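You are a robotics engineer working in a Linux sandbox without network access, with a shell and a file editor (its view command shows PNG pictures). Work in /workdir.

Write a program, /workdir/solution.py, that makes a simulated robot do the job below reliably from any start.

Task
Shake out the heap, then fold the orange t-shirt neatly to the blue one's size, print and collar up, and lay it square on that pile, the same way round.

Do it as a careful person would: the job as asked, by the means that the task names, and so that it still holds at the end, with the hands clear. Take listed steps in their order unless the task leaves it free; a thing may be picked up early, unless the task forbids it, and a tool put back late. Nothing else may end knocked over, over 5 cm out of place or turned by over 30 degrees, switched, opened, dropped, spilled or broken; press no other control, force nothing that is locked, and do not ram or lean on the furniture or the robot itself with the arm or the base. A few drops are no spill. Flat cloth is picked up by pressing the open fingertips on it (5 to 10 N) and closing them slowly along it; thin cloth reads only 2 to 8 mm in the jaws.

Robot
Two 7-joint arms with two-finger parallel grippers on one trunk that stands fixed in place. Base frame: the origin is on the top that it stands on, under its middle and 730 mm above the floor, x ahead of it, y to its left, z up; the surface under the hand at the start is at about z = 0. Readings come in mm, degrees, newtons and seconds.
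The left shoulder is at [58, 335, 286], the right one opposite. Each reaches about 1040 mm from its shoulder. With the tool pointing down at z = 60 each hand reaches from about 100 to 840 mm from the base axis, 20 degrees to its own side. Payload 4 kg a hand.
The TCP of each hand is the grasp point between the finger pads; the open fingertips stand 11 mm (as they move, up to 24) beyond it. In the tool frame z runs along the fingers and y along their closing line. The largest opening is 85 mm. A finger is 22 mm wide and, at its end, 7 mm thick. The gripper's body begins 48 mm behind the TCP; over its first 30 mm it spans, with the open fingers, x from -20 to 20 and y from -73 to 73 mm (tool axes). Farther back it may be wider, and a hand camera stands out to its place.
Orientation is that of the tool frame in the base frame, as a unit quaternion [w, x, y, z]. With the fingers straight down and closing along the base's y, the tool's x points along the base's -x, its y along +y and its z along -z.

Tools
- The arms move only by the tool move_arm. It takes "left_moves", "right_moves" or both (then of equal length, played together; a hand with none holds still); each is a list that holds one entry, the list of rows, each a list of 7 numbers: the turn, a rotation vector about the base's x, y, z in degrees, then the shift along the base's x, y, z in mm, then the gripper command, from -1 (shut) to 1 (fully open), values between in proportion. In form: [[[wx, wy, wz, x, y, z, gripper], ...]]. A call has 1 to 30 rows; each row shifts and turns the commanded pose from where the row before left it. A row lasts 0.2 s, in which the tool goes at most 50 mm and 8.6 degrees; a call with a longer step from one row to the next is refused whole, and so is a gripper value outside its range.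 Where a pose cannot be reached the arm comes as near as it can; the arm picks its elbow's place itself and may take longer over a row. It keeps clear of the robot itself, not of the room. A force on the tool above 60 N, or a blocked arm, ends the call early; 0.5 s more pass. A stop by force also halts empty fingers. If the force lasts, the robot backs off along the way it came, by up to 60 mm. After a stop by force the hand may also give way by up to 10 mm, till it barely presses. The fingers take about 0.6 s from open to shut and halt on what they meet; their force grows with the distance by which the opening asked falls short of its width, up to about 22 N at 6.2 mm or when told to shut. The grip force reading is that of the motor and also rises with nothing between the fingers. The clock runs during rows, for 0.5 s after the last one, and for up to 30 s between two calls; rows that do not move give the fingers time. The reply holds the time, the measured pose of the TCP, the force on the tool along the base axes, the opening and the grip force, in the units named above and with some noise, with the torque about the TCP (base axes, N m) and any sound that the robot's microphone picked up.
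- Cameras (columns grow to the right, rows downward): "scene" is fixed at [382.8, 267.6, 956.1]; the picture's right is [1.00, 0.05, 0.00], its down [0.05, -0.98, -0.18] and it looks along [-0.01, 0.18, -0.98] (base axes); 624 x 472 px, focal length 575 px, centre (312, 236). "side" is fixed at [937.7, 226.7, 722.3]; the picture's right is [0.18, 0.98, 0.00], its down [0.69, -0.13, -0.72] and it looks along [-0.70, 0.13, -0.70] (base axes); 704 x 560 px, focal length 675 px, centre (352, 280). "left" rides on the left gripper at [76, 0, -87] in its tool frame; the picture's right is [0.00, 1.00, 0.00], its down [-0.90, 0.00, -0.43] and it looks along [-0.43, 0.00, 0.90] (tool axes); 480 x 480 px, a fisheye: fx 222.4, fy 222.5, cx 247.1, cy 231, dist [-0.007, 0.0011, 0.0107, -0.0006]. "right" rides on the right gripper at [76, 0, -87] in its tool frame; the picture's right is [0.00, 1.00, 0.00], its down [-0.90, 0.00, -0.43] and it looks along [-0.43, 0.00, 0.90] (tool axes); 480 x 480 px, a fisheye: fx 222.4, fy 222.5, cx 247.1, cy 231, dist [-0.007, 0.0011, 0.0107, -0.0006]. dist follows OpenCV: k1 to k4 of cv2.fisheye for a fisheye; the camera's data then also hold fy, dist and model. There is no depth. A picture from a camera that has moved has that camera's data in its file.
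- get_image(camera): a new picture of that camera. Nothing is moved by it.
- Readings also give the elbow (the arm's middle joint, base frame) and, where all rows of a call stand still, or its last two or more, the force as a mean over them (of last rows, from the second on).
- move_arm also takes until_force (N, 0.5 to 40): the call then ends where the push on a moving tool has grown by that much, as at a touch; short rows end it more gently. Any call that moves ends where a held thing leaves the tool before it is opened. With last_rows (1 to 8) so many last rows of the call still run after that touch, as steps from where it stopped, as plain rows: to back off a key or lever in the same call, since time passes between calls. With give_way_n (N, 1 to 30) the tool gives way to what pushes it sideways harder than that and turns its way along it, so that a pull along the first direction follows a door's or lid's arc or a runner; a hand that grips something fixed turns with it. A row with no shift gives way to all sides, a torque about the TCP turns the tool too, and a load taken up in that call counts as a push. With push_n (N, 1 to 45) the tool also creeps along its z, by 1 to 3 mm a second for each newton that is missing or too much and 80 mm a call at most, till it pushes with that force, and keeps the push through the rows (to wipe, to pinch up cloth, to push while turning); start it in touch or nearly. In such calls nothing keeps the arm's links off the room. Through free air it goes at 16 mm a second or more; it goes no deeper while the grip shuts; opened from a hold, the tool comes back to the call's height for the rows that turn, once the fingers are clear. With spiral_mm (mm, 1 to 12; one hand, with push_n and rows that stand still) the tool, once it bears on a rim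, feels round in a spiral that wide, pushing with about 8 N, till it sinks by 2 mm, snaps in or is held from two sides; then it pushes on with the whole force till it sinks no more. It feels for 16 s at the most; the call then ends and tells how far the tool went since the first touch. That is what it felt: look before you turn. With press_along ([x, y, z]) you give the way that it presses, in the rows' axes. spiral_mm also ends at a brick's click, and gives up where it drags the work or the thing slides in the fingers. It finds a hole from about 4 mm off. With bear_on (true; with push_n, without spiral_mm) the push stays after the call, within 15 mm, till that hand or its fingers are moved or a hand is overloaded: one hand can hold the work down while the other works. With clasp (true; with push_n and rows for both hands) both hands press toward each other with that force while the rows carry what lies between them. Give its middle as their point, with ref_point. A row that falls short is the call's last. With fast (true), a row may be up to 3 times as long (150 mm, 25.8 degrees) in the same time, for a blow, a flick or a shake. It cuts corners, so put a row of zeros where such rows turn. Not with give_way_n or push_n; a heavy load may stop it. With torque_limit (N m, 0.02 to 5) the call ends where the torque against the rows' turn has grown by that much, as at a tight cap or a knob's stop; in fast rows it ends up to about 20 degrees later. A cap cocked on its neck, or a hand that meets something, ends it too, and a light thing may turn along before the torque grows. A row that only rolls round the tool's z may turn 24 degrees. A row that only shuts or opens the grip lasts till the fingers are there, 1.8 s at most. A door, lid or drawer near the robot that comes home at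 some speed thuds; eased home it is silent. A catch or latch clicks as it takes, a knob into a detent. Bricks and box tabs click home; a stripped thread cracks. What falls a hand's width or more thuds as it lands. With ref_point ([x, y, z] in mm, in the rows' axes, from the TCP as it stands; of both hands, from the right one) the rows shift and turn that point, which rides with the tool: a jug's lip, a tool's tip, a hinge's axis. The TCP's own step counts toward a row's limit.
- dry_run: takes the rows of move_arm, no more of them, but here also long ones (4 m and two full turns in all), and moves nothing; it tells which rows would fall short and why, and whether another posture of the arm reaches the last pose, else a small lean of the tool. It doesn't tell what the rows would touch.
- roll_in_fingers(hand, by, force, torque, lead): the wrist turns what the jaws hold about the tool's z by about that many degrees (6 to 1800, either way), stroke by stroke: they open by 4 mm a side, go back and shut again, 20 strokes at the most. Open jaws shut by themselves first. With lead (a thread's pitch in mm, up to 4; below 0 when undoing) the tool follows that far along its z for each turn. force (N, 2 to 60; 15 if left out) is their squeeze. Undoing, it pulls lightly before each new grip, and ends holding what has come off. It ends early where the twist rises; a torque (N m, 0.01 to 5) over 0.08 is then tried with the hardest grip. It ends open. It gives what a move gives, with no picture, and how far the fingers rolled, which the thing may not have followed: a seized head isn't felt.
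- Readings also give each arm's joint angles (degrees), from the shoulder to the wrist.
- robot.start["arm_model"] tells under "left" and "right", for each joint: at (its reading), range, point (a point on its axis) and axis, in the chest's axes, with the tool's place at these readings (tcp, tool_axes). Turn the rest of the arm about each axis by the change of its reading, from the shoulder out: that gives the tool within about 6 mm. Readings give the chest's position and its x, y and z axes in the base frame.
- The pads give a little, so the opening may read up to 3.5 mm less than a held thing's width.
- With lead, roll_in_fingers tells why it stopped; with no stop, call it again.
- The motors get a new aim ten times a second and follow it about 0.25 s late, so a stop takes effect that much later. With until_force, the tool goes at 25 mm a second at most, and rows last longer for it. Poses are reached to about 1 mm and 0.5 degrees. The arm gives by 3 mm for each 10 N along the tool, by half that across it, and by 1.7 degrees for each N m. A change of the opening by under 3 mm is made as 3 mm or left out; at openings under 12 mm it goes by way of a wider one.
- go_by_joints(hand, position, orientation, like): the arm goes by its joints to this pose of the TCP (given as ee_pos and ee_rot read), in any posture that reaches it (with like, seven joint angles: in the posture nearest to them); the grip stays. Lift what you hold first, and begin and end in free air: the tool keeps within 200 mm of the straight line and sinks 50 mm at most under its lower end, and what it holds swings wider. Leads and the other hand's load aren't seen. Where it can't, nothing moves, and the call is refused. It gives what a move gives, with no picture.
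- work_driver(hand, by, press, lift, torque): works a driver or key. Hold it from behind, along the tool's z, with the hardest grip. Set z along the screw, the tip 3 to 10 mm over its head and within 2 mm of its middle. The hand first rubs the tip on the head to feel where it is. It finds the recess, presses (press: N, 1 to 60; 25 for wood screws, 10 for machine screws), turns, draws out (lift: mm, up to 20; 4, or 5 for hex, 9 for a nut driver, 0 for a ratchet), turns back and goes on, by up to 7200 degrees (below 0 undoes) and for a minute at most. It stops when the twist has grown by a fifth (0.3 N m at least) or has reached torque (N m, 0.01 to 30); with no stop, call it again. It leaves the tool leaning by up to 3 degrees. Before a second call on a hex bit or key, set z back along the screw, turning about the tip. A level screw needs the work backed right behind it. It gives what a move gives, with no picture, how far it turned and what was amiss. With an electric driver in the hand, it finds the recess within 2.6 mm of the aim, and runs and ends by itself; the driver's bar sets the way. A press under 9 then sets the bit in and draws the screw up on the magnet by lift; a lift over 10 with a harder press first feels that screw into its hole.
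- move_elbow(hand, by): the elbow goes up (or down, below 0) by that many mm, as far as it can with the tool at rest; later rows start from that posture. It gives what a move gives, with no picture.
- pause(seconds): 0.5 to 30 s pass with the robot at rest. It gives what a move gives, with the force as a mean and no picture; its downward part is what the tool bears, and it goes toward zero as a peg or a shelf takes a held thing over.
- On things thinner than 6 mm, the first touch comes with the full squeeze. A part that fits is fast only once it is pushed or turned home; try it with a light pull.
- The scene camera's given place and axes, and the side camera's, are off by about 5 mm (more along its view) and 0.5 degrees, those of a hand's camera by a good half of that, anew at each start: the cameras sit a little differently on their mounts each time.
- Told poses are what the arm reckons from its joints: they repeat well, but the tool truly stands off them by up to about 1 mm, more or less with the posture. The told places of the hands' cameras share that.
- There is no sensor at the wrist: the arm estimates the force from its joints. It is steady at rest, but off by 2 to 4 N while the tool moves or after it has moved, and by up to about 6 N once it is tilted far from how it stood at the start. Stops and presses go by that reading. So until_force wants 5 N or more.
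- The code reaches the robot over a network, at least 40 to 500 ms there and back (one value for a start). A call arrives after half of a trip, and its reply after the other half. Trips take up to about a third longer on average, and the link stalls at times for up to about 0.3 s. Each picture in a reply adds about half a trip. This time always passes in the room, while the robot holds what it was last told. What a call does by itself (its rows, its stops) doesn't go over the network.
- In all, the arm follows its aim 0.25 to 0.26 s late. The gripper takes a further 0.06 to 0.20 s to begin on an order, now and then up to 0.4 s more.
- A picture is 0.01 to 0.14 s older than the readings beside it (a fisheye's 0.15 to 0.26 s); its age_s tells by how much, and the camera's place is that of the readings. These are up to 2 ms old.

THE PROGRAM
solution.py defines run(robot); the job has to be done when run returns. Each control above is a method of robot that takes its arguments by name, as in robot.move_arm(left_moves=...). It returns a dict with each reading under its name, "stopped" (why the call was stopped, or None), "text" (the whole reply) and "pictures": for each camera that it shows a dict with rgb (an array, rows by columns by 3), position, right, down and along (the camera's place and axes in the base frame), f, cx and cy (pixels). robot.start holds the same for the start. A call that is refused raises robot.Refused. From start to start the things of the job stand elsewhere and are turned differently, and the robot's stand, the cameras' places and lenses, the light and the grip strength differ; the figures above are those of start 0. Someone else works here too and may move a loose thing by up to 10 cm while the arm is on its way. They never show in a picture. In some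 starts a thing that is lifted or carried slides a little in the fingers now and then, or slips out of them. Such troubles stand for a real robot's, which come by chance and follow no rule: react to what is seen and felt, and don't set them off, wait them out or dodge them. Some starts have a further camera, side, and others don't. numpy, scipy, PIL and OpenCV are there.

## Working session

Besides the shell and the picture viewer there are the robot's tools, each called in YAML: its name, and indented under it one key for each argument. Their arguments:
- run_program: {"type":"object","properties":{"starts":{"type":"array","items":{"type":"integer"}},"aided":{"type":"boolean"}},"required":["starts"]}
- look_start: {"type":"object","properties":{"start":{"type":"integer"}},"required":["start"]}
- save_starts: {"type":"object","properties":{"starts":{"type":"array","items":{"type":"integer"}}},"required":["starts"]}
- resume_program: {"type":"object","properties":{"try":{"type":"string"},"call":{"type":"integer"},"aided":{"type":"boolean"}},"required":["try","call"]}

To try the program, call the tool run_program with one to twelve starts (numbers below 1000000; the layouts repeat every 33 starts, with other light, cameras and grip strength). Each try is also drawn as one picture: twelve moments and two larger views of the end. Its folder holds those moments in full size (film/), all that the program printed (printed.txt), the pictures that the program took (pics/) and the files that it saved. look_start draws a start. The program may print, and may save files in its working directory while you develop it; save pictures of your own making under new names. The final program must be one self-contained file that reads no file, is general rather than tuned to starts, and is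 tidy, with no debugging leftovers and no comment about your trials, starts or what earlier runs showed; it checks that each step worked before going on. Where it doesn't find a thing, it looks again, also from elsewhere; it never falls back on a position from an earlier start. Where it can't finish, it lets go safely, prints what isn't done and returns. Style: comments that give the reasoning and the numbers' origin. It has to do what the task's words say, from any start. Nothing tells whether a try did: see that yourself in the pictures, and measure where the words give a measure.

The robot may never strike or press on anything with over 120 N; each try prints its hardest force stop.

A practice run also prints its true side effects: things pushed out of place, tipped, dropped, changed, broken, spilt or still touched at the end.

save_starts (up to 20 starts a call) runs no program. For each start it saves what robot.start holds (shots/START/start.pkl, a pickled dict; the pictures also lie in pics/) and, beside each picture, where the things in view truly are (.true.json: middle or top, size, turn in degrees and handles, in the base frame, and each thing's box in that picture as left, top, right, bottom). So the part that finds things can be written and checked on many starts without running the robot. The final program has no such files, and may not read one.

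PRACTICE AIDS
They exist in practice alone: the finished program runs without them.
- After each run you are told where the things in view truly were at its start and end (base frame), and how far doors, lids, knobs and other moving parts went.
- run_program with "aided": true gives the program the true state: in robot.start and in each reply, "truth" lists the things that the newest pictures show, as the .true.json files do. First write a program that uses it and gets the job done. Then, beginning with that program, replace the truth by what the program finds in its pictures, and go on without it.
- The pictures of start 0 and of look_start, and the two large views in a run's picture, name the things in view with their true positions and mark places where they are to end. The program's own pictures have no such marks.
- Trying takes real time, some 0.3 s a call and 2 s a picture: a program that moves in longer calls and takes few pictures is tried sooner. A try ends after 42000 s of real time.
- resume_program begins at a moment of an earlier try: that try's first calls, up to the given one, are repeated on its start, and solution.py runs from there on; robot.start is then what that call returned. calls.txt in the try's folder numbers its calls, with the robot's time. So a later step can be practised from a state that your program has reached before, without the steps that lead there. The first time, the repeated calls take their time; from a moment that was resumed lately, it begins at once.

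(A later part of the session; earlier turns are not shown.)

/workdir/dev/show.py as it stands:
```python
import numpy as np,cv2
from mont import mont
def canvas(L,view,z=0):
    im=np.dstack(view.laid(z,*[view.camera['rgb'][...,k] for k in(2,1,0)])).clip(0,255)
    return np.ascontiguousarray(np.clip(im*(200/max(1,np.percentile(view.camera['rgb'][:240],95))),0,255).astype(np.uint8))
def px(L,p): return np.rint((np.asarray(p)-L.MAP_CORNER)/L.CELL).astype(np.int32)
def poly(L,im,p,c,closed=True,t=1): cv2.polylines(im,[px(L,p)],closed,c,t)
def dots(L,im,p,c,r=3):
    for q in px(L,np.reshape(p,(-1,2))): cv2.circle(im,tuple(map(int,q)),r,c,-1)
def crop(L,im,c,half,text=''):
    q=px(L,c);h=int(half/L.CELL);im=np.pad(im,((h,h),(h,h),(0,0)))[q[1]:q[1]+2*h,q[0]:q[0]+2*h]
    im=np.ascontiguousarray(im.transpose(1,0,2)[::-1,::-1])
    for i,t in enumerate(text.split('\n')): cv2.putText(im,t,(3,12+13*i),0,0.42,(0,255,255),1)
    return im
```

```bash
cd /workdir; cat src/f_job.py
```

```text
# ---------------------------------------------------------------- the job

# How far the shirt hangs under the fingertips when held by one tip, by both sleeves, by the hem.
HANG_BY_TIP, HANG_BY_SLEEVES, HANG_BY_HEM = 480.0, 305.0, SHIRT_LENGTH - BITE
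SLEEVE_SPAN = 2 * (CUFF_TOP[0] - 5)
ONE_HANDED = 5.0
TIME_LIMIT = 1200.0


class Job:
    def __init__(self, robot):
        self.arms = Arms(robot)
        self.scene = Scene(robot, self.arms)
        self.shirt_at = MIDDLE
        self.pile = self.collar_way = None
        # Where pinches have missed and where the collar has been laid; the same step there would end the same.
        self.missed = self.laid = np.empty((0, 2))

    # ------------------------------------------------------------ gripping and letting go

    def touch_down(self, plan):
        """Play a plan up to its touch; returns how much higher than planned each hand is."""
        arms, hands = self.arms, np.flatnonzero(pinching_hands(plan))
        near, touch = plan[:, TOUCH].copy(), plan[:, TOUCH]
        near[hands, Z] += PILE_TOP + 6  # from here on slowly, in case the pile was pushed under the hand
        arms.must_follow(arms.approach(track(plan[:, HOVER], near)), (TRAVEL, TRAVEL, 30), fast=True)
        if max(map(arms.twisted, hands)) > 70:  # such an arm would run into its joints' ends later on
            arms.must_follow(plan[:, [HOVER]])
            for hand in hands:
                arms.settle(hand, altered(plan[hand, HOVER], z=200))
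            arms.must_follow(track(plan[:, HOVER], near), 30)
        idle = [arms.read(hand, "ft_force")[Z] for hand in (0, 1)]
        for _ in range(2):  # the force is only estimated, so a first stop may be a false one
            if arms.follow(track(touch), 5, until_force=14) or (arms.aim - touch)[hands, Z].max() < 12:
                break
        for _ in range(5):
            # Each hand ends where its force says, whatever the cloth under it turned out to be.
            goal = arms.aim.copy()
            for hand in hands:
                force = arms.read(hand, "ft_force")[Z] - idle[hand]
                above = goal[hand, Z] - touch[hand, Z]
                goal[hand, Z] += -min(above, 8) if force < 3 and above > 2 else (force - PRESS) * GIVE
            if np.abs(goal - arms.aim).max() < 1.3:
                break
            arms.must_follow(track(goal), 4)
        if (goal - touch)[hands, Z].max() > 16:
            raise Setback("the fingers came down on something else than the shirt")
        return (goal[:, Z] - touch[:, Z]).clip(-4, None)

    def pinch(self, plan):
        """Play a plan up to its shut jaws, and check that they hold cloth."""
        self.missed = np.vstack([self.missed, plan[pinching_hands(plan), TOUCH, XY]])
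        higher = self.touch_down(plan)
        self.arms.must_follow(track(altered(plan[:, SHUT], z=plan[:, SHUT, Z] + higher)), 3.5)
        self.check_grip()
        self.missed = self.missed[:0]

    def check_grip(self):
        if not all(self.arms.holds(hand) for hand in (0, 1) if self.arms.aim[hand, WIDTH] == 0):
            raise Setback("the fingers hold no cloth")

    def carry(self, plan, stride=48, fast=False):
        self.arms.must_follow(plan, stride, fast)
        self.check_grip()

    def release(self, plan):
        """Play the three steps that follow the last hold in every track."""
        if not self.arms.follow(plan[:, -3:], (3, 10, 40)):
            self.let_go()

    def shake(self, way):
        top = self.arms.aim
        low = top.copy()
        low[top[:, WIDTH] == 0, XYZ] += [*(30 * way), -100]
        self.carry(track(low, top, top, low, top, top), 110, fast=True)

    def stretch(self, span):
        """Draw the hands apart till the cloth is taut or they are that far apart."""
        arms = self.arms
        line = arms.aim[0, XY] - arms.aim[1, XY]
        apart = np.array([unit(line), -unit(line)])
        if span > length(line) + 6:
            if not arms.follow(track(altered(arms.aim, shift=apart * (span - length(line)) / 2)), 5, until_force=6):
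                arms.follow(track(altered(arms.aim, shift=-apart * 6)))
            self.check_grip()

    def slide(self, plans, routes, cost):
        """Slide the shirt by the easiest of plans [hands, route]; returns where its route ends."""
        plan, (_, route) = self.arms.easiest(plans, cost)
        plan[:, CARRY:-1, Z] += self.touch_down(plan)[:, None]
        self.arms.must_follow(plan[:, CARRY:], [20] * (len(routes[route]) - 1) + [45])
        self.shirt_at = routes[route, -1, XY]
        return routes[route, -1]

    def let_go(self):
        """Put down whatever is held on the free table, open the jaws and raise the hands."""
        arms = self.arms
        holding = [hand for hand in (0, 1) if arms.holds(hand) and arms.aim[hand, Z] > 150]
        with contextlib.suppress(NoRoom):
            if len(holding) == 1:
                arms.follow(self.trail_plan(holding[0])[0][:, 1:-3])
            elif holding:
                (spot, *_), _ = self.scene.sites(150 * toward(np.arange(0, 360, 45)), 1)
                over = altered(arms.aim, shift=spot - arms.aim[:, XY].mean(0))
                arms.follow(track(over, pose(over[:, XY], BOARD_TOP + 20, over[:, HEADING])))
        if holding:
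            self.shirt_at = arms.aim[holding, XY].mean(0)
        with contextlib.suppress(NoRoom):
            free = altered(arms.aim, z=arms.aim[:, Z] + 12, width=JAWS)
            arms.follow(track(free, altered(free, z=np.maximum(free[:, Z], 160))), (3, 40))

    # ------------------------------------------------------------ shaking out

    def trail_plan(self, hand):
        """A plan that lays the cloth in one hand out in a line whose far end the other hand reaches."""
        def plans_at(ends, ways):
            heading = azimuth(hand, ends) + wrap(bearing(ways) + 90 - azimuth(hand, ends), 180)
            own = track(*lay_poses(self.arms.aim[hand], heading, ends, ways, HANG_BY_TIP, wipe=10))
            # The far end comes to lie up to 50 mm to either side.
            tips = [placed((side, -HANG_BY_TIP - 10), ends, ways) for side in (-50, 50)]
            second = np.stack([both(hand, own[:, -4:-3], track(*pinch_poses(tip, ways))) for tip in tips])
            girth = 50 * right_of(ways)[:, None]
            cost = self.arms.rated(second)[1].clip(0, 40).mean(0) / 2 + 1 + ways[:, 1] * (1 if hand else -1)
            return (both(hand, own, PARKED[1 - hand])[None],
                    cost + self.scene.snagging(own[:, 1:3, XY] - girth, own[:, 1:3, XY] + girth))

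        shape = covering([(0, 0), (70, -300), (50, -HANG_BY_TIP - 30), (-50, -HANG_BY_TIP - 30), (-70, -300)])
        return self.scene.best_site(shape, np.where(shape[:, 1] < -200, 20, 0), plans_at)

    def lift_off_pile(self, mask):
        """Take the shirt where both fingers stand on top of the pile, so that they don't push it."""
        middle = MAP_XY.reshape(-1, 2)[depth_inside(mask & self.scene.blue).argmax()]
        ways = toward(np.arange(0, 180, 30))
        self.pinch(self.arms.easiest(alone(track(*pinch_poses(middle - 12 * ways, ways, 1, ground=PILE_TOP + 3))))[0])
        self.carry(track(altered(self.arms.aim, z=PARKED[:, Z])))
        self.let_go()

    def trail_out(self, tips, outward, cost=0.0):
        """Lift the cloth by one of its tips, shake it and trail it out.

        Returns the hand, which still holds, and the cloth's far tip with its outward direction.
        """
        cost = cost + self.scene.crowding((tips + 15 * outward)[:, None], 10)
        cost = cost + 6 * (length(tips[:, None] - self.missed) < 40).sum(-1)
        reach = np.array([length(tips - shoulder[XY]) / 1000 for shoulder in SHOULDERS])
        plan, (hand, _, _) = self.arms.easiest(alone(tip_tracks(tips, outward)), cost + SKEW_COSTS[:, None] + reach[:, None])
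        self.pinch(plan)
        plan, way = self.trail_plan(hand)
        self.carry(plan[:, :2], 60, fast=True)
        self.shake(way)
        self.carry(plan[:, 2:-3])
        held = self.arms.aim[hand, XY]
        self.shirt_at = held - way * HANG_BY_TIP / 2
        views = self.scene.look(held - way * 0.8 * HANG_BY_TIP, [1 - hand])
        mask = agreed(views, "orange", CLOTH_EDGE, self.scene.table)
        if area(mask) < 80 ** 2:
            raise Setback("the shirt is not where it was trailed out")
        tips, outward, _ = Cloth(views, mask, CLOTH_EDGE).tips()
        far = length(tips - held).argmax()
        return hand, tips[far], outward[far]

    def lay_out(self, plan, way, span):
        """Pinch, lift the cloth in both hands, stretch and shake it, and lay it down."""
        self.pinch(plan)
        line = unit(plan[0, HANGING, XY] - plan[1, HANGING, XY])
        apart = np.array([[line], [-line]]) / 2

        def as_held(steps):
            spans = [length(q[0, XY] - q[1, XY]) for q in (self.arms.aim, plan[:, HANGING])]
            return altered(steps, shift=apart * min(spans[0] - spans[1], 0))

        self.carry(np.concatenate([plan[:, [LIFTED]], as_held(plan[:, [HANGING]])], 1), 60, fast=True)
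        self.stretch(span)
        self.shake(way)
        rest = as_held(plan[:, TOUCHDOWN:])
        self.shirt_at = rest[:, [0, -4], XY].mean((0, 1))
        self.carry(rest[:, :-3], (40, 36, 22))
        self.release(rest)

    def spread(self, pinches, cost):
        """Stretch the shirt between two far corners and lay it down; returns them and the way it was laid."""
        grips = pinches[self.arms.easiest(pinches, cost)[1]]

        def plans_at(ends, ways):
            lines = right_of(ways) * np.where(ways[:, :1] > 0, -1, 1)
            plans = pair_plans(grips, ends, ways, lines, SLEEVE_SPAN, HANG_BY_SLEEVES, wipe=10)
            hems = ends - ways * (HANG_BY_SLEEVES + 10)
            second = both(0, *(track(*pinch_poses(hems + side * lines * HEM_CORNER[0], ways)) for side in (1, -1)))
            hanging = plans[:, :, HANGING:TOUCHDOWN + 1, XY]
            return plans[None], self.arms.rated(second)[1] + self.scene.snagging(hanging[:, 0], hanging[:, 1])

        top = SLEEVE_SPAN / 2
        shape = covering([(top, 0), (ARMPIT[0], -80), (HEM_CORNER[0], -HANG_BY_SLEEVES - 30),
                          (-HEM_CORNER[0], -HANG_BY_SLEEVES - 30), (-ARMPIT[0], -80), (-top, 0)])
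        plan, way = self.scene.best_site(shape, np.where(shape[:, 1] < -200, 15, 0), plans_at)
        self.lay_out(plan, way, SLEEVE_SPAN + 40)
        return plan[:, LAID, XY], way

    def spread_heap(self, cloth):
        """Find two far corners of the cloth by trailing it out, and spread it by them."""
        tips, outward, bluntness = cloth.tips()
        hand, tip, outward = self.trail_out(tips, outward, 60 * bluntness - 50 * length(tips - cloth.centre) / length(tips - cloth.centre).max())
        # From a sleeve or a hem corner the far tip is 470 mm or more away.
        if length(tip - self.arms.aim[hand, XY]) < 440:
            self.let_go()
            hand, tip, outward = self.trail_out(tip[None], outward[None])
        return self.spread(both(hand, self.arms.aim[hand], tip_tracks(tip, outward)), SKEW_COSTS)

    def spread_again(self, cloth, held, way):
        """Held by a sleeve and a hem corner, the shirt trails its other sleeve farthest.

        That sleeve lies nearer to the hem corner, so the farther of the two is the first sleeve.
        """
        tips, outward, _ = cloth.tips()
        trailing = (tips @ way).argmin()
        first = length(tips - held[length(held - tips[trailing]).argmax()]).argmin()
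        one, other = (tip_tracks(tips[k], outward[k]) for k in sorted((trailing, first), key=lambda k: -tips[k, 1]))
        crossed = np.array([0, 1])[:, None, None]
        return self.spread(either_way(one[:, None], other), np.add.outer(SKEW_COSTS, SKEW_COSTS) + crossed)

    def least_strain(self, plans, extra=0.0):
        """The strain of the easiest of plans [choice, site] at each site."""
        return (self.arms.rated(plans[..., KEY_STEPS, :])[1] + self.cramped(plans) + extra).min(0)

    def side_strain(self, origins, axes, side):
        hem, cuff = (flap_track(origins, axes, side, self.pile.size[0] / 2, point, point)
                     for point in ((HEM_CORNER[0] + 10, 10), CUFF_TOP))
        in_turn = np.maximum(self.least_strain(alone(hem)), self.least_strain(alone(cuff)))
        return np.minimum(self.least_strain(either_way(hem, cuff)), in_turn + ONE_HANDED)

    def folding_strain(self, origins, axes):
        """How awkward the three folds are for shirts that lie at these places.

        The stiffer the folds have made the shirt, the better it slides to where
        there is room; so the strain of the later ones counts less.
        """
        def eased(cost, scale):
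            return scale * np.log1p(cost / scale)

        first, second = np.sort([self.side_strain(origins, axes, side) for side in (1, -1)], 0)
        width, packet_length = self.pile.size
        last = self.least_strain(cross_fold_plans((origins + axes * SHIRT_LENGTH, origins), (0.48 * width, 0.46 * width), packet_length),
                                 np.maximum(HEM_OVER_COST * (2 * HEM_OVER[:, None] - 1), 0))
        return eased(2 * first, 25) + eased(second, 3) + eased(last, 3)

    def lay_by_hem(self, corners, inward, print_up):
        """Take the hem by its corners and lay the shirt flat, print down, where it can be folded."""
        holds = []
        for left, right in (corners, corners[::-1]):
            pinches = both(0, hem_tracks(left, right, inward)[:, None], hem_tracks(right, left, inward))
            cost = self.arms.rated(pinches)[1] + np.add.outer(np.abs(HEM_SKEWS), np.abs(HEM_SKEWS)) / 15
            skews = np.unravel_index(cost.argmin(), cost.shape)
            # The same face stays up if each hand keeps to its side of the shirt's axis.
            side = np.sign((left - right) @ right_of(inward)) * (-1 if print_up else 1)
            holds.append((pinches[skews], side, 2 * HEM_CORNER[0] - HEM_GRIPS[skews, 0].sum()))

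        def plans_at(origins, axes):
            plans = [pair_plans(grips, origins + axes * BITE, -axes, side * right_of(axes), span, HANG_BY_HEM, wipe)
                     for wipe in (WIPE, 15) for grips, side, span in holds]
            hanging = [placed([(side * CUFF_LOW[0], SHIRT_LENGTH + DRAG)], origins[:, None], axes[:, None]) for side in (1, -1)]
            cost = self.folding_strain(origins, axes) + self.scene.snagging(*hanging)
            cost = cost + excess(80 - length((origins + axes * SHIRT_LENGTH)[:, None] - self.laid), 0, 30).sum(-1)
            if not print_up:  # it may only be covered, and then the hem has to be taken once more
                ends = [placed((side * (HEM_CORNER[0] + 5), -15), origins, axes) for side in (1, -1)]
                again = either_way(hem_tracks(*ends, axes)[::2], hem_tracks(*ends[::-1], axes)[::2])
                cost = cost + excess(self.arms.rated(again)[1].min((0, 1)), 4, 1).clip(0, 100)
            return np.array(plans), np.add.outer((0, 0, 5, 5), cost)

        shape = covering(SHIRT)
        margin = np.interp(np.abs(shape[:, 0]), (ARMPIT[0], CUFF_LOW[0], CUFF_TOP[0]), (20, -10, -50))
        plan, axis = self.scene.best_site(shape, margin, plans_at)
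        self.laid = np.vstack([self.laid, plan[:, LAID, XY].mean(0) + axis * HANG_BY_HEM])
        self.lay_out(plan, -axis, length(plan[0, HANGING, XY] - plan[1, HANGING, XY]))
        return None, axis

    def shake_out(self):
        """Work on the shirt till it has been laid flat with its print down."""
        held = collar_way = None
        hem_lays = 0
        while self.arms.reading["time"] < TIME_LIMIT:
            cloth = self.scene.find_cloth(self.shirt_at)
            self.shirt_at = cloth.centre
            self.pile = self.pile or self.scene.pile or self.scene.find_pile()
            if cloth.flat() and not cloth.print_up and collar_way is not None:
                return cloth
            if area(cloth.mask & self.scene.blue) > 0.4 * area(cloth.mask):
                self.lift_off_pile(cloth.mask)
                continue
            # The steps that the cloth offers, the most useful first. A tangle that three
            # layings by the hem have not undone sits in the hem itself.
            steps = [(self.lay_by_hem, *hem, cloth.print_up) for hem in cloth.hems()[:1] if hem_lays < 3 or cloth.flat()]
            if held is not None and not steps:
                steps.append((self.spread_again, cloth, held, collar_way))
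            for step, *arguments in steps + [(self.spread_heap, cloth)]:
                before = self.arms.reading
                try:
                    held, collar_way = step(*arguments)
                    hem_lays = hem_lays + 1 if step == self.lay_by_hem else 0
                    break
                except NoRoom:
                    if self.arms.reading is not before or step == self.spread_heap:
                        raise
        raise Stuck("the shirt is not folded, and the time is up")

    # ------------------------------------------------------------ folding

    def cramped(self, plans):
        """A cost for plans that pinch at the table's very edge or against a thing on it."""
        return (self.scene.crowding(plans[..., [TOUCH], XY], 35) * pinching_hands(plans)).max(-1)

    def make_room(self, cloth, plans, cost=0.0):
        """Slide the shirt, as little as will do, to where the arms can play one of the plans."""
        middle = (0, SHIRT_LENGTH / 2)
        start = np.r_[placed(middle, cloth.origin, cloth.axis), bearing(cloth.axis)]
        shape = local(resampled(outline(cloth.mask), 25), start[XY], cloth.axis)

        def routes_to(origins, axes):
            moves = np.c_[origins - start[XY], wrap(bearing(axes) - start[2])]
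            return start + moves[:, None] * np.linspace(0, 1, 5)[:, None]

        def effort(routes):
            return length((routes[:, -1] - start) / (40, 40, 12))

        def cost_at(origins, axes):
            routes = routes_to(origins, axes)
            moved = moved_plans(plans[..., KEY_STEPS, :], start, routes[:, -1])
            ease = self.arms.rated(moved)[1] + self.cramped(moved)
            ease = (ease + 4 * np.maximum(ease - MOST_STRAIN / 2, 0) + cost).reshape(len(moved), -1).min(1)
            blocked = excess(self.scene.least_room(shape, start) - self.scene.room_along(shape, routes), 0, 2)
            return ease + blocked + effort(routes)

        shifts = np.vstack([[0, 0], *(radius * toward(np.arange(0, 360, 45)) for radius in (50, 120, 220))])
        turns = (0, -25, 25, -55, 55, -90, 90)
        origins, axes, crowding = self.scene.good_sites(shape, 15, cost_at, start[XY] + np.tile(shifts, (len(turns), 1)),
                                                        toward(start[2] + np.repeat(turns, len(shifts))))
        # Under one hand the cloth buckles much sooner, so two take it as much of the way as they can.
        shares = np.array([1, 0.7, 0.45])
        routes = np.concatenate([start + share * (routes_to(origins, axes) - start) for share in shares])
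        slides = np.concatenate([either_way(*(slide_track(routes, 3, (0, along)) for along in (-110, 110))),
                                 alone(slide_track(routes, 3))])
        left_to_one = np.maximum.outer((0, 0, 1, 1), 1 - shares) + np.outer((0, 0, 1, 1), 1 - shares)
        costs = cost_at(origins, axes) + crowding + 3 * left_to_one[..., None] * effort(routes_to(origins, axes))
        goal = self.slide(slides, routes, (costs + 4 * (shares < 1)[:, None]).reshape(len(slides), -1))
        cloth.axis = toward(goal[2])
        cloth.origin = goal[XY] - placed(middle, 0, cloth.axis)

    def make_fold(self, cloth, plans, cost=0.0):
        """Make the easiest of the folds and return its index, or else make room for it."""
        if (self.arms.rated(plans)[1] + self.cramped(plans)).min() > MOST_STRAIN:
            return self.make_room(cloth, plans, cost)
        plan, (index,) = self.arms.easiest(plans, cost + self.cramped(plans))
        self.pinch(plan)
        self.carry(plan[:, CARRY:-3], 24)
        self.release(plan)
        return index

    def fold_side(self, cloth, side, first):
        """Fold in whatever lies beyond the pile's width, and keep the cloth's patch, origin and axis up to date."""
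        crease = self.pile.size[0] / 2
        hem_home = None
        for _ in range(6):
            cells = local(MAP_XY[cloth.mask], cloth.origin, cloth.axis) * (side, 1)
            out, along = cells.T
            hem = (out > crease + 22) & (along < 100)
            # With the hem still out, a folded sleeve leaves the side lying aslant.
            sleeve = (out > crease + (50 if hem.any() else 25)) & (along > ARMPIT[1] - 20)
            points = []
            if sleeve.any():
                tip = along[sleeve & (out > out[sleeve].max() - 25)].mean()
                points.append(2 * [(np.percentile(out[np.abs(along - tip) < 10], 99.5), tip)])
            if hem.any():
                corner = along[hem][(out - along)[hem].argmax()] + CORNER_INSET
                point = (np.percentile(out[np.abs(along - corner) < 10], 99.5), corner)
                hem_home = hem_home or point
                points.append([point, hem_home])
            if not points:
                return
            tracks = [flap_track(cloth.origin, cloth.axis, side, crease, *pair) for pair in points]
            plans = np.concatenate([alone(tracks[0]), *(either_way(tracks[0], other) for other in tracks[1:])])
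            self.make_fold(cloth, plans, ONE_HANDED * (np.arange(len(plans)) < 2))
            _, cloth.mask = self.scene.find_orange(self.shirt_at, 2 * CLOTH_EDGE)
            unfolded = (np.abs(SHIRT_RIM[:, 0]) < crease - 15) | (ON_BODY & (SHIRT_RIM[:, 0] * side < 0) & first)
            cloth.origin, cloth.axis = matched(cloth.origin, cloth.axis, cKDTree(outline(cloth.mask)), unfolded)
        raise Setback("a side does not stay folded")

    def fold(self, cloth):
        """Fold the flat shirt to the pile's size; tells whether that has brought the print up."""
        freer = min((1, -1), key=lambda side: self.side_strain(cloth.origin, cloth.axis, side))
        for side in (freer, -freer):
            self.fold_side(cloth, side, side == freer)
        for _ in range(5):
            strip = Box(cloth.mask, cloth.axis)
            cloth.origin, cloth.axis = strip.point(0, -0.5), strip.axis
            (shoulders, upper), (hem, lower) = strip.section(0.38), strip.section(-0.38)
            rest = unit(shoulders - hem) * 0.12 * strip.size[1]
            plans = cross_fold_plans((shoulders + rest, hem - rest), np.clip((upper / 2, lower / 2), 80, 100), self.pile.size[1])
            index = self.make_fold(cloth, plans, np.maximum(HEM_OVER_COST * (2 * HEM_OVER - 1), 0))
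            if index is not None:
                self.collar_way = strip.axis if HEM_OVER[index] else -strip.axis
                self.shirt_at = strip.centre + self.collar_way * strip.size[1] / 4
                return not HEM_OVER[index]
            _, cloth.mask = self.scene.find_orange(self.shirt_at, 2 * CLOTH_EDGE)
        raise Setback("the arms have no room for the last fold")

    # ------------------------------------------------------------ stacking

    def find_packet(self, print_up, ground=0.0):
        """The folded shirt, which has to be neat."""
        z = ground + 3 * CLOTH_EDGE
        views, mask = self.scene.find_orange(self.shirt_at, z)
        packet = find_folded(views, "orange", z, mask) if print_up else Box(mask, self.collar_way)
        if not packet or packet.sticks_out > 15 or np.abs(packet.size - self.pile.size).max() > 25:
            raise Setback("the shirt is not folded neatly")
        return packet

    def slide_packet(self, packet, print_up):
        """Slide the packet to where both hands can take it, or as far toward that as one hand can."""
        shape, start = resampled(packet.shape(), 25), np.r_[packet.centre, bearing(packet.axis)]

        def cost_at(centres, axes):
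            effort = length(np.c_[centres - packet.centre, angle_between(axes, packet.axis)] / (100, 100, 40))
            return effort + 2 * self.least_strain(stack_plans(centres, axes, packet.size, print_up, self.pile, TOUCHDOWNS[0]))

        centres, axes, crowding = self.scene.good_sites(shape, 60, cost_at, *self.scene.sites(shape, 3, 60))
        routes, cost = self.scene.routes(shape, start, np.c_[centres, bearing(axes)], cost_at(centres, axes) + crowding)
        self.collar_way = toward(self.slide(alone(slide_track(routes, PACKET_LAYERS - 1)), routes, cost)[2])

    def lay_on_pile(self, plan):
        self.pinch(plan)
        self.carry(plan[:, CARRY:-7], 30)
        # A brisk turn at the pile's far edge swings the fold outward just as it comes down.
        self.carry(plan[:, -7:-3], (45, 40, 20, 14))
        self.release(plan)
        self.shirt_at = self.pile.centre

    def misfit(self, packet):
        """How far the packet's corners lie from the pile's edges."""
        return np.abs(local(packet.corners(), self.pile.centre, self.pile.axis) - self.pile.shape()).max()

    def stack(self, print_up):
        for most_strain in np.linspace(9, 2 * MOST_STRAIN, 5):
            packet = self.find_packet(print_up)
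            self.pile = self.scene.find_pile()
            plans = np.array([stack_plans(packet.centre, packet.axis, packet.size, print_up, self.pile, touchdown)
                              for touchdown in TOUCHDOWNS])
            with contextlib.suppress(NoRoom):
                plan, _ = self.arms.easiest(plans, TOUCHDOWNS.max(1, keepdims=True) / 12 + STACK_LEANS[:, 2] / 8)
                if strain(plan[:, :CARRY], self.arms.obstacles) + self.cramped(plan) < most_strain:
                    break
            self.slide_packet(packet, print_up)
        else:
            raise Setback("the hands have no room to take the folded shirt")
        self.lay_on_pile(plan)
        if self.misfit(self.find_packet(True, PILE_TOP)) > 23:
            raise Setback("the folded shirt does not lie square on the pile")

    def finish(self):
        self.shirt_at = self.scene.survey()
        while True:
            try:
                return self.stack(self.fold(self.shake_out()))
            except Setback as setback:
                print(f"Starting over: {setback}.")
                self.let_go()


def run(robot):
    job = Job(robot)
    try:
        job.finish()
    except Stuck as reason:
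        job.let_go()
        print(f"Not done: {reason}.")
```

```bash
cd /workdir; cat build.sh dev/exp.py dev/tail.py dev/variants.py; cat dev/seq.py; nproc
```

```text
cd /workdir; cat src/[a-f]_*.py > dev/lib.py
if [ "$1" = final ]; then cp dev/lib.py solution.py; else cat dev/lib.py dev/exp.py dev/tail.py dev/variants.py > solution.py; fi


# ======================= experiments (development only) =======================
LENIENT=False
_fp=Job.find_packet
_fo=Scene.find_orange
def find_orange(self,*a):
    self.last=_fo(self,*a);return self.last
Scene.find_orange=find_orange
def fp(self,up,ground=0.):
    try: return _fp(self,up,ground)
    except Setback:
        v,m=self.scene.last
        if not LENIENT or area(m)>62000 and not ground: raise
        return Box(m,self.pile.axis if ground else self.collar_way)
Job.find_packet=fp
_mf=Job.misfit
def mf(self,p):
    r=_mf(self,p);say('MISFIT %.0f'%r);return min(r,22) if LENIENT else r
Job.misfit=mf
STROKE=False
_lp=Job.lay_on_pile
def lp(self,plan):
    self.last_plan=plan;_lp(self,plan)
Job.lay_on_pile=lp
_st=Job.stack
def stack(self,up):
    _st(self,up)
    if STROKE:
        a,q,x=self.arms,self.last_plan[:,-4],self.pile.axis;w=length((self.last_plan[0,-1]-q[0])[XY]);f=lambda t,z:altered(q,PILE_TOP+z+corner_drop(q[:,LEAN])*.7,10,t*x)
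        a.follow(a.approach(track(f(-30,70))),TRAVEL,fast=True);a.follow(track(f(-30,15)),10);a.follow(track(f(w/3,12)),10);a.follow(track(f(w,9),f(w,60)),(10,30))
        self.misfit(self.find_packet(True,PILE_TOP))
Job.stack=stack


# ======================= development only =======================
import os, sys, time, pickle, traceback
class Halt(BaseException): pass
def say(*a):
    with open('log.txt','a') as f: print(*a,file=f)
def ints(x): return str(np.rint(np.asarray(x,float)).astype(int).tolist()).replace(' ','')
class Spy:
    def __init__(s,r,cap):
        s.r=r;s.Refused=r.Refused;s.t0=time.time();s.cap=cap;s.n=0;s.T=s.B=None;s.t=0
        s.start=r.start if 'left_ee_pos' in r.start else r.pause(seconds=0.5)
    def note(s,tag,r):
        s.n+=1
        for t in r.get('truth') or []:
            if 'orange' in t['name']:s.T=t
            if 'blue t' in t['name']:s.B=t
        if 'time' not in r:return r
        s.t=r['time'];st=[f.name for f in traceback.extract_stack() if f.name not in('note','follow','must_follow','move_arm','w')]
        say(s.n,'.'.join(st[-2:]),tag,'t',r['time'],'real %.0f'%(time.time()-s.t0),*['| %s z%.1f F%s w%s'%(ints(r[h+'_ee_pos'][:2]),r[h+'_ee_pos'][2],ints(r[h+'_ft_force']),r[h+'_opening']) for h in HANDS],(r['stopped'] or '')[:110])
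        say('    #q',*[ints(r[h+'_joint angles']) for h in HANDS])
        for l in r['text'].split('\n'):
            if l and not l.startswith(('time','left_','right_','chest','left joints','right joints','stopped')): say('    !',l[:220])
        if s.T: say('    #T',ints(s.T['own_corners']),ints(s.T['neck']),{k:v for k,v in s.T.items() if k not in('own_corners','neck','name','box','corners','centre')})
        if time.time()-s.t0>s.cap: raise Halt()
        return r
    def move_arm(s,**k): return s.note('[%d]'%len(k['left_moves'][0]),s.r.move_arm(**k))
    def pause(s,**k): return s.note('',s.r.pause(**k))
    def get_image(s,**k): return s.note('',s.r.get_image(**k))
    def go_by_joints(s,**k):
        try: return s.note(k['hand']+ints(k['like']),s.r.go_by_joints(**k))
        except s.Refused as e: say('    ! refused',str(e)[:200]);raise
def hook(owner,name,after=None,before=None):
    f=getattr(owner,name)
    def w(*a,**k):
        if before: before(*a,**k)
        r=f(*a,**k)
        if after: after(r,*a,**k)
        return r
    setattr(owner,name,w)
def why(a,plans,k):
    P=a.rated(plans[k][None],True)[0][0];P=np.concatenate([a.aim[:,None],P],1);n=P.shape[1];t=np.arange(0,n-.99,1/3)
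    Q=np.stack([[np.interp(t,range(n),P[h,:,j]) for j in range(7)] for h in(0,1)]).transpose(0,2,1);B=[];o={}
    for h in(0,1):
        q=within_reach(h,Q[h]);ax,w,e=posture(h,q);b=balls(h,ax,w,e,q[:,6]);B.append(b);sp=length(w-SHOULDERS[h]);be=angle_between(w-e,ax[...,2]);hi=np.cross(ax[...,2],w-e)
        ro=q[:,3]-azimuth(h,q[:,:2]);ro+=wrap(np.degrees(np.arctan2(-dot(hi,ax[...,0]),dot(hi,ax[...,1])))-ro);pi=(q[:,2]<8)*(q[:,6]>40);le=length(q[:,LEAN])
        for nm,v in dict(far=excess(sp,FARTHEST+3,5),near=excess(-sp,3-NEAREST,8),bend=excess(be,MOST_BEND+1,3),straight=excess(-be,-22,14),roll=excess(abs(ro),145,8),lean=excess(le,0,35)+excess(le*pi,20,6),uneven=excess(abs(dot(q[:,LEAN]-Q[h][:,LEAN],ax[:,XY,1]))*pi,0,1.5),
            fixed=excess(-gap(b[:,LOWER],BALL_RADII[LOWER],FIXED_BALLS[:,XYZ],FIXED_BALLS[:,3]),-40,9),own=excess(-gap(b[:,HAND],BALL_RADII[HAND],b[:,UPPER],BALL_RADII[UPPER]),-30,11),obst=excess(-clearance(b,a.obstacles),-8,2.3)).items():o['LR'[h]+nm]=v
    o['arms']=excess(-gap(B[0],BALL_RADII,B[1],BALL_RADII),-70,15)
    say('   why',*['%s %.0f@%.1f'%(k,v.max(),t[v.argmax()]-1) for k,v in o.items() if v.max()>1.5])
_run=run
def run(robot):
    G=globals();n=int(os.getcwd().split('start')[-1].split('_')[0]) if 'start' in os.getcwd() else 0
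    v=VARIANTS.get(n,{});G.update(v);say('variant',v);spy=Spy(robot,CAP);e=Arms.easiest
    def easy(a,plans,extra=0.):
        who=[f.name for f in traceback.extract_stack() if f.name not in('easy','best_site','make_fold','w','slide','tow')][-1];c=a.rated(plans,True)[1] if who!='look' or MOCK else 0
        try:r=e(a,plans,extra)
        except NoRoom: say('plan',who,'- NO%.0f'%np.min(c));why(a,plans,np.unravel_index(c.argmin(),c.shape)) if MOCK else 0;raise
        if who!='look' or MOCK: say('plan',who,ints(r[1]),'%.0f/%.0f'%(c[r[1]],(c+extra)[r[1]]))
        if MOCK and c[r[1]]>4: why(a,plans,r[1])
        return r
    Arms.easiest=easy;MOCK='mock' in os.getcwd()
    def shot(views,sc,*a,**k):
        pickle.dump(dict(views=[(v.camera,v.layers['clear']>0) for v in views],T=spy.T,B=spy.B,table=np.packbits(sc.table),t=spy.t),open('look_%03d.pkl'%spy.n,'wb'))
        if sc.pile and spy.B: say('pile',spy.n,ints(sc.pile.size),'off',ints(local(sc.pile.centre,np.array(spy.B['centre'][:2]),toward(spy.B['yaw']+90))),'%.1f'%wrap(bearing(sc.pile.axis)-spy.B['yaw']-90))
    hook(Scene,'photograph',shot)
    hook(Cloth,'__init__',lambda r,c,*a:say('cloth',spy.n,'overlap %.3f'%c.overlap,'flat',c.flat(),'up',c.print_up,ints(c.origin),ints(bearing(c.axis)),'hems',len(c.hems())))
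    hook(Box,'__init__',lambda r,b,*a:sys._getframe(3).f_code.co_name!='photograph' and say('box',spy.n,ints(b.centre),ints(bearing(b.axis)),ints(b.size),'out %.0f full %.2f'%(b.sticks_out,b.fullness)))
    hook(Setback,'__init__',lambda r,s,*a:say('SETBACK',*a))
    hook(Job,'misfit',lambda r,j,b:say('RESULT misfit %.0f off'%r,ints(local(b.centre,j.pile.centre,j.pile.axis)),'turn %.0f'%wrap(bearing(b.axis)-bearing(j.pile.axis)),ints(b.size),'out %.0f full %.2f'%(b.sticks_out,b.fullness)))
    def snap(*a,**k):
        for c in('side','scene'):
            try: spy.get_image(camera=c)
            except robot.Refused: pass
    if SNAP:
        late=lambda *a,**k:any(f.name in('stack',) for f in traceback.extract_stack()) and snap()
        hook(Job,'carry',late);hook(Job,'pinch',late);hook(Job,'release',late);hook(Job,'fold',snap)
    try:_run(spy)
    except Halt: say('HALT')
    except Exception: say(traceback.format_exc())
    say('END t',spy.t,spy.T,spy.B)
LENIENT=True;CAP=10000;SNAP=True;STROKE=True
def _v(b,l,w,h): return dict(LAY_BACK=b,LAY_LOW=l,LAY_WIPE=w,HEM_OVER_COST=h)
VARIANTS={159:_v(25,22,65,2),166:_v(25,22,65,4),143:_v(25,22,65,4),145:_v(25,19,65,2),160:_v(25,22,65,2),137:_v(25,22,65,8),
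139:_v(0,22,65,8),141:_v(25,32,65,8),147:_v(0,19,65,8),149:_v(0,22,65,-6),154:_v(25,30,65,-6),156:_v(25,22,65,2)}
import sys,pickle,glob,numpy as np,lib as L
from show import *
def load(f):
    d=pickle.load(open(f,'rb'));V=[]
    for p,c in d['views']:
        v=L.View(p);v.layers['clear']=c-.5;V.append(v)
    d['V']=V;d['table']=np.unpackbits(d['table'])[:L.MAP_XY[...,0].size].reshape(L.MAP_XY.shape[:2])>0;return d
def tile(f,half=320,z=5,k=0):
    d=load(f);T=d['T'];im=canvas(L,d['V'][k],z)
    if T:
        for p,c in zip(T['own_corners']+[T['neck']],[(255,0,0),(255,255,0),(0,255,0),(0,255,255),(255,255,255)]):dots(L,im,p[:2],c,3 if half>250 else 1)
        c=T['centre'][:2]
    else:
        m=L.agreed(d['V'],'orange',5,d['table']);c=L.MAP_XY[m].mean(0) if m.any() else L.MIDDLE
    return crop(L,im,c,half,f.split('start')[1].replace('/look_',':')[:-4]+' t%d'%d['t']+(' %.2f'%T['lies_open'] if T else '')),T
if __name__=='__main__':
    run,cols,h=sys.argv[1],int(sys.argv[2]),int(sys.argv[3]);ims=[]
    for s in sys.argv[4:]:
        row=[];last=None
        for f in sorted(glob.glob(f'../runs/{run}_start{s}/look_*.pkl'))[2:]:
            im,T=tile(f);q=np.array(T['own_corners']) if T else np.random.rand(1)*1e5
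            if last is not None and np.abs(q-last).max()>12:row.append(im)
            last=q
        ims+=row+[im*0]*(-len(row)%cols)
    mont(ims,'m.png',cols,h)
2
```

```bash
cd /workdir/dev; export OMP_NUM_THREADS=1; python3 seq.py 011 9 215 159 160 166 141 156; ls -la m.png
```

```text
-rw-r--r-- 1 agent agent 4917905 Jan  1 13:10 m.png
```

View /workdir/dev/m.png

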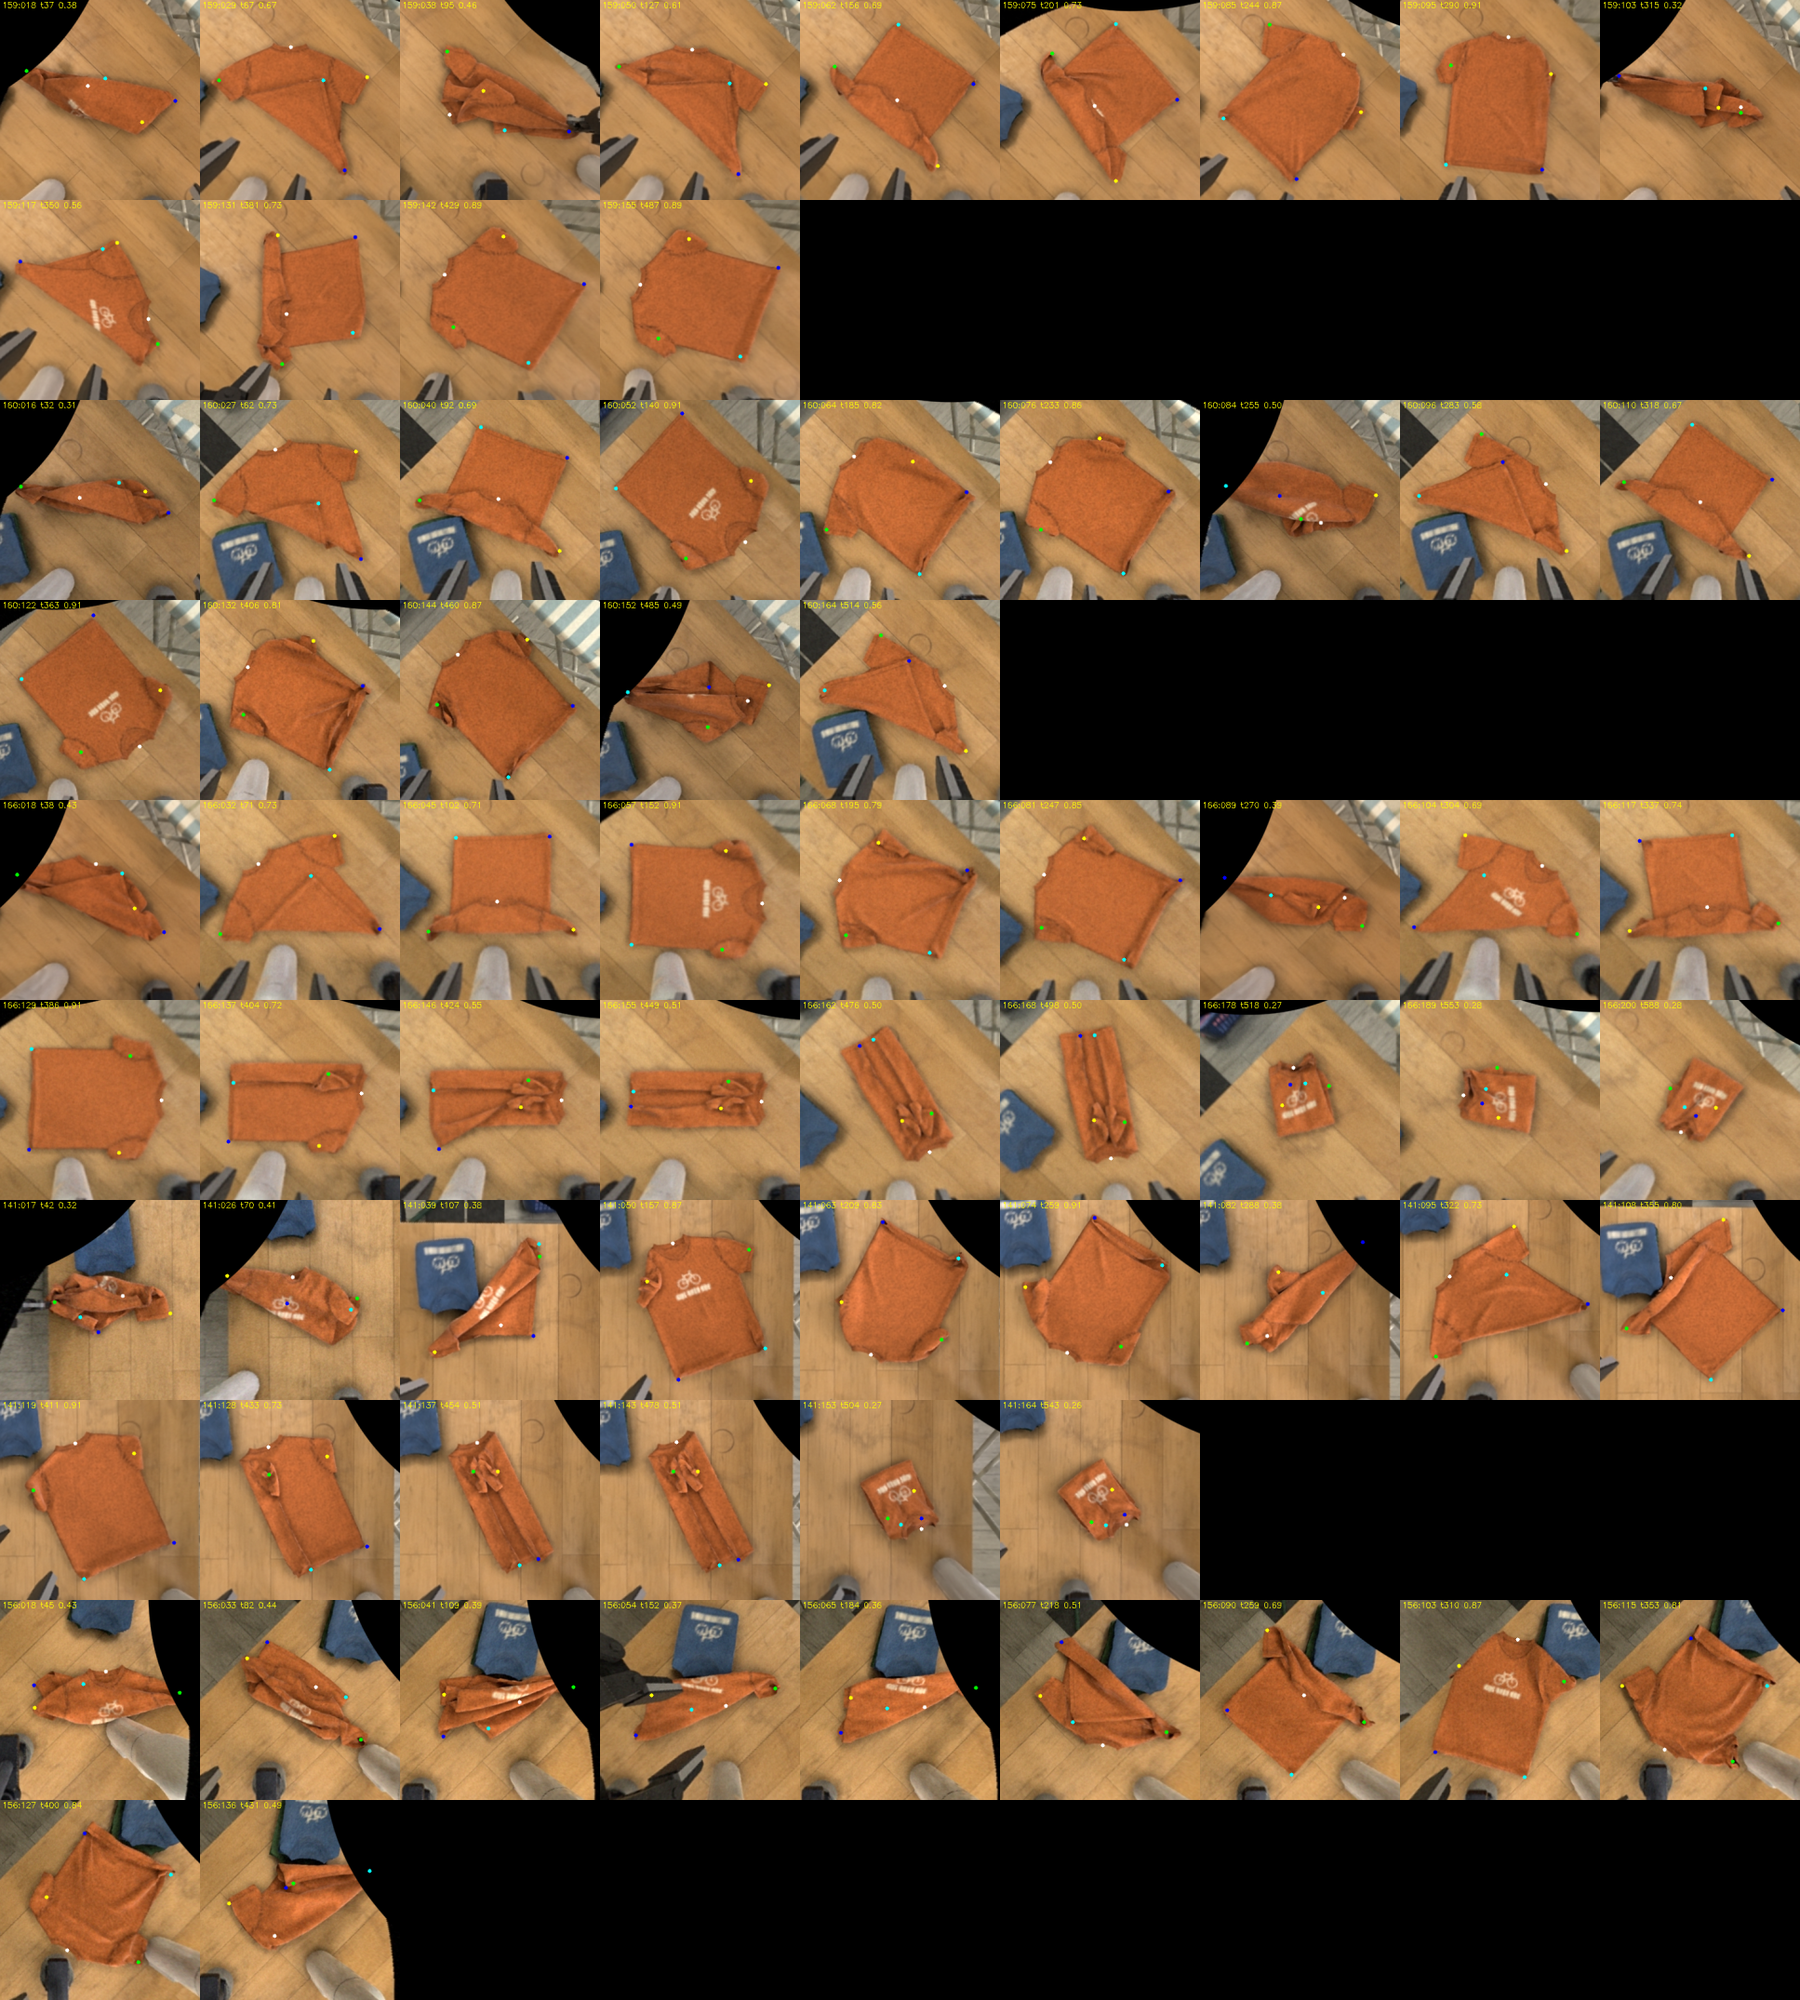

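```bash
cd /workdir; cat dev/pick.py dev/lg.sh; for s in 159 160 166 141 156; do echo == $s; grep -E "^(cloth|plan lay_by|SETB)" runs/011_start$s/log.txt; done
```

```text
# pick.py run cols h half start:from:to ... : hand camera looks laid flat
import sys,glob,re
from seq import *
run,cols,h,half=sys.argv[1],*map(int,sys.argv[2:5]);ims=[]
for a in sys.argv[5:]:
    s,lo,hi=map(int,a.split(':'))
    row=[tile(f,half,10)[0] for f in sorted(glob.glob(f'../runs/{run}_start{s}/look_*.pkl')) if lo<=int(f[-7:-4])<=hi]
    ims+=row+[i*0 for i in row[:1]]*(-len(row)%cols if len(row)>2 else 0)
mont(ims,'m.png',cols,h)
# lg.sh run start from to
awk -v a=$3 -v b=$4 '/^[0-9]+ /{n=$1} n>=a&&n<=b' /workdir/runs/$1_start$2/log.txt | grep -v "${5:-#}\|stops so far\|^plan look\|^pile" | sed 's/ real [0-9]*//; s/ cpu.*//; s/the force on the tool//' | cut -c1-170
== 159
cloth 10 overlap 0.188 flat False up True [558,296] 98 hems 0
cloth 18 overlap 0.342 flat False up True [478,33] 132 hems 0
cloth 29 overlap 0.635 flat False up False [101,193] 2 hems 0
SETBACK the arms have no room for the next step
cloth 38 overlap 0.434 flat False up False [318,-280] 87 hems 0
cloth 50 overlap 0.584 flat False up False [93,203] -4 hems 0
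cloth 62 overlap 0.683 flat False up False [509,68] 144 hems 2
plan lay_by_hem [1,10] 0/10
cloth 75 overlap 0.722 flat False up True [537,74] 131 hems 2
plan lay_by_hem [3,86] 4/23
cloth 85 overlap 0.875 flat False up False [239,294] -42 hems 4
plan lay_by_hem [0,44] 4/27
cloth 95 overlap 0.891 flat False up False [145,228] -5 hems 1
cloth 103 overlap 0.294 flat False up False [228,23] 53 hems 0
cloth 117 overlap 0.513 flat False up True [274,427] -82 hems 0
cloth 131 overlap 0.713 flat False up False [392,19] 100 hems 2
plan lay_by_hem [0,25] 6/14
cloth 142 overlap 0.895 flat False up False [243,-61] 62 hems 1
plan lay_by_hem [0,13] 2/12
cloth 155 overlap 0.876 flat False up False [270,-67] 73 hems 1
plan lay_by_hem [0,14] 2/17
== 160
cloth 8 overlap 0.185 flat False up True [338,403] 24 hems 0
cloth 16 overlap 0.278 flat False up False [473,367] -122 hems 0
cloth 27 overlap 0.694 flat False up False [125,304] 19 hems 0
cloth 40 overlap 0.673 flat False up False [521,284] 158 hems 1
plan lay_by_hem [1,13] 7/54
cloth 52 overlap 0.889 flat True up True [542,394] -132 hems 1
plan lay_by_hem [0,71] 2/21
cloth 64 overlap 0.813 flat False up False [210,37] 54 hems 1
plan lay_by_hem [0,7] 2/27
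cloth 76 overlap 0.854 flat False up False [207,32] 55 hems 2
cloth 84 overlap 0.451 flat False up True [442,44] 121 hems 0
cloth 96 overlap 0.554 flat False up False [188,588] -59 hems 0
cloth 110 overlap 0.663 flat False up False [517,253] 145 hems 2
plan lay_by_hem [1,14] 11/70
cloth 122 overlap 0.886 flat True up True [531,355] -141 hems 1
plan lay_by_hem [2,23] 2/27
cloth 132 overlap 0.796 flat False up False [192,17] 59 hems 1
plan lay_by_hem [0,14] 8/31
cloth 144 overlap 0.853 flat False up False [268,68] 41 hems 1
cloth 152 overlap 0.456 flat False up True [482,390] -111 hems 0
cloth 164 overlap 0.533 flat False up False [122,294] 23 hems 0
== 166
cloth 10 overlap 0.187 flat False up True [603,495] -149 hems 0
cloth 18 overlap 0.409 flat False up False [112,75] 40 hems 0
cloth 32 overlap 0.704 flat False up False [58,122] 40 hems 0
cloth 45 overlap 0.707 flat False up False [462,302] -180 hems 1
plan lay_by_hem [1,4] 7/28
cloth 57 overlap 0.910 flat True up True [288,453] -92 hems 1
plan lay_by_hem [0,13] 3/11
cloth 68 overlap 0.808 flat False up False [290,57] 71 hems 4
plan lay_by_hem [0,41] 6/13
cloth 81 overlap 0.857 flat False up False [274,87] 64 hems 3
cloth 89 overlap 0.363 flat False up False [478,348] -124 hems 0
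cloth 104 overlap 0.665 flat False up True [28,422] -40 hems 0
cloth 117 overlap 0.721 flat False up False [462,331] -172 hems 1
plan lay_by_hem [1,4] 7/35
cloth 129 overlap 0.913 flat True up False [298,456] -91 hems 1
SETBACK the arms have no room for the next step
SETBACK the arms have no room for the next step
== 141
cloth 9 overlap 0.192 flat False up True [653,3] -136 hems 0
cloth 17 overlap 0.320 flat False up True [286,8] 68 hems 0
cloth 26 overlap 0.388 flat False up True [425,370] -118 hems 0
cloth 39 overlap 0.347 flat False up False [533,297] -82 hems 1
plan lay_by_hem [0,12] 10/15
cloth 50 overlap 0.896 flat False up True [219,-177] 21 hems 2
plan lay_by_hem [0,21] 0/6
cloth 63 overlap 0.843 flat False up False [638,-170] 155 hems 2
plan lay_by_hem [1,0] 1/5
cloth 74 overlap 0.924 flat False up False [614,-160] 148 hems 2
cloth 82 overlap 0.348 flat False up False [400,97] -79 hems 0
cloth 95 overlap 0.716 flat False up False [169,-246] 57 hems 0
cloth 108 overlap 0.811 flat False up False [365,-152] 45 hems 1
plan lay_by_hem [0,4] 1/8
cloth 119 overlap 0.908 flat True up False [192,-167] 24 hems 1
SETBACK the arms have no room for the next step
== 156
cloth 10 overlap 0.189 flat False up False [292,-366] -124 hems 0
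cloth 18 overlap 0.378 flat False up False [303,-437] 115 hems 0
SETBACK a move ended early (out of reach)
cloth 33 overlap 0.416 flat False up True [45,-176] 26 hems 0
cloth 41 overlap 0.362 flat False up True [192,-59] -69 hems 0
SETBACK a move ended early (out of reach)
cloth 57 overlap 0.335 flat False up True [217,-466] 73 hems 0
cloth 65 overlap 0.314 flat False up True [372,-427] 124 hems 0
cloth 77 overlap 0.515 flat False up False [388,-394] 99 hems 0
cloth 90 overlap 0.700 flat False up False [160,-11] -42 hems 3
plan lay_by_hem [2,8] 10/175
cloth 103 overlap 0.825 flat False up True [97,18] -19 hems 1
plan lay_by_hem [2,37] 2/113
cloth 115 overlap 0.830 flat False up False [410,-272] 142 hems 2
plan lay_by_hem [1,41] 10/139
cloth 127 overlap 0.849 flat False up False [413,-251] 148 hems 2
cloth 136 overlap 0.478 flat False up False [162,-93] -62 hems 0
```

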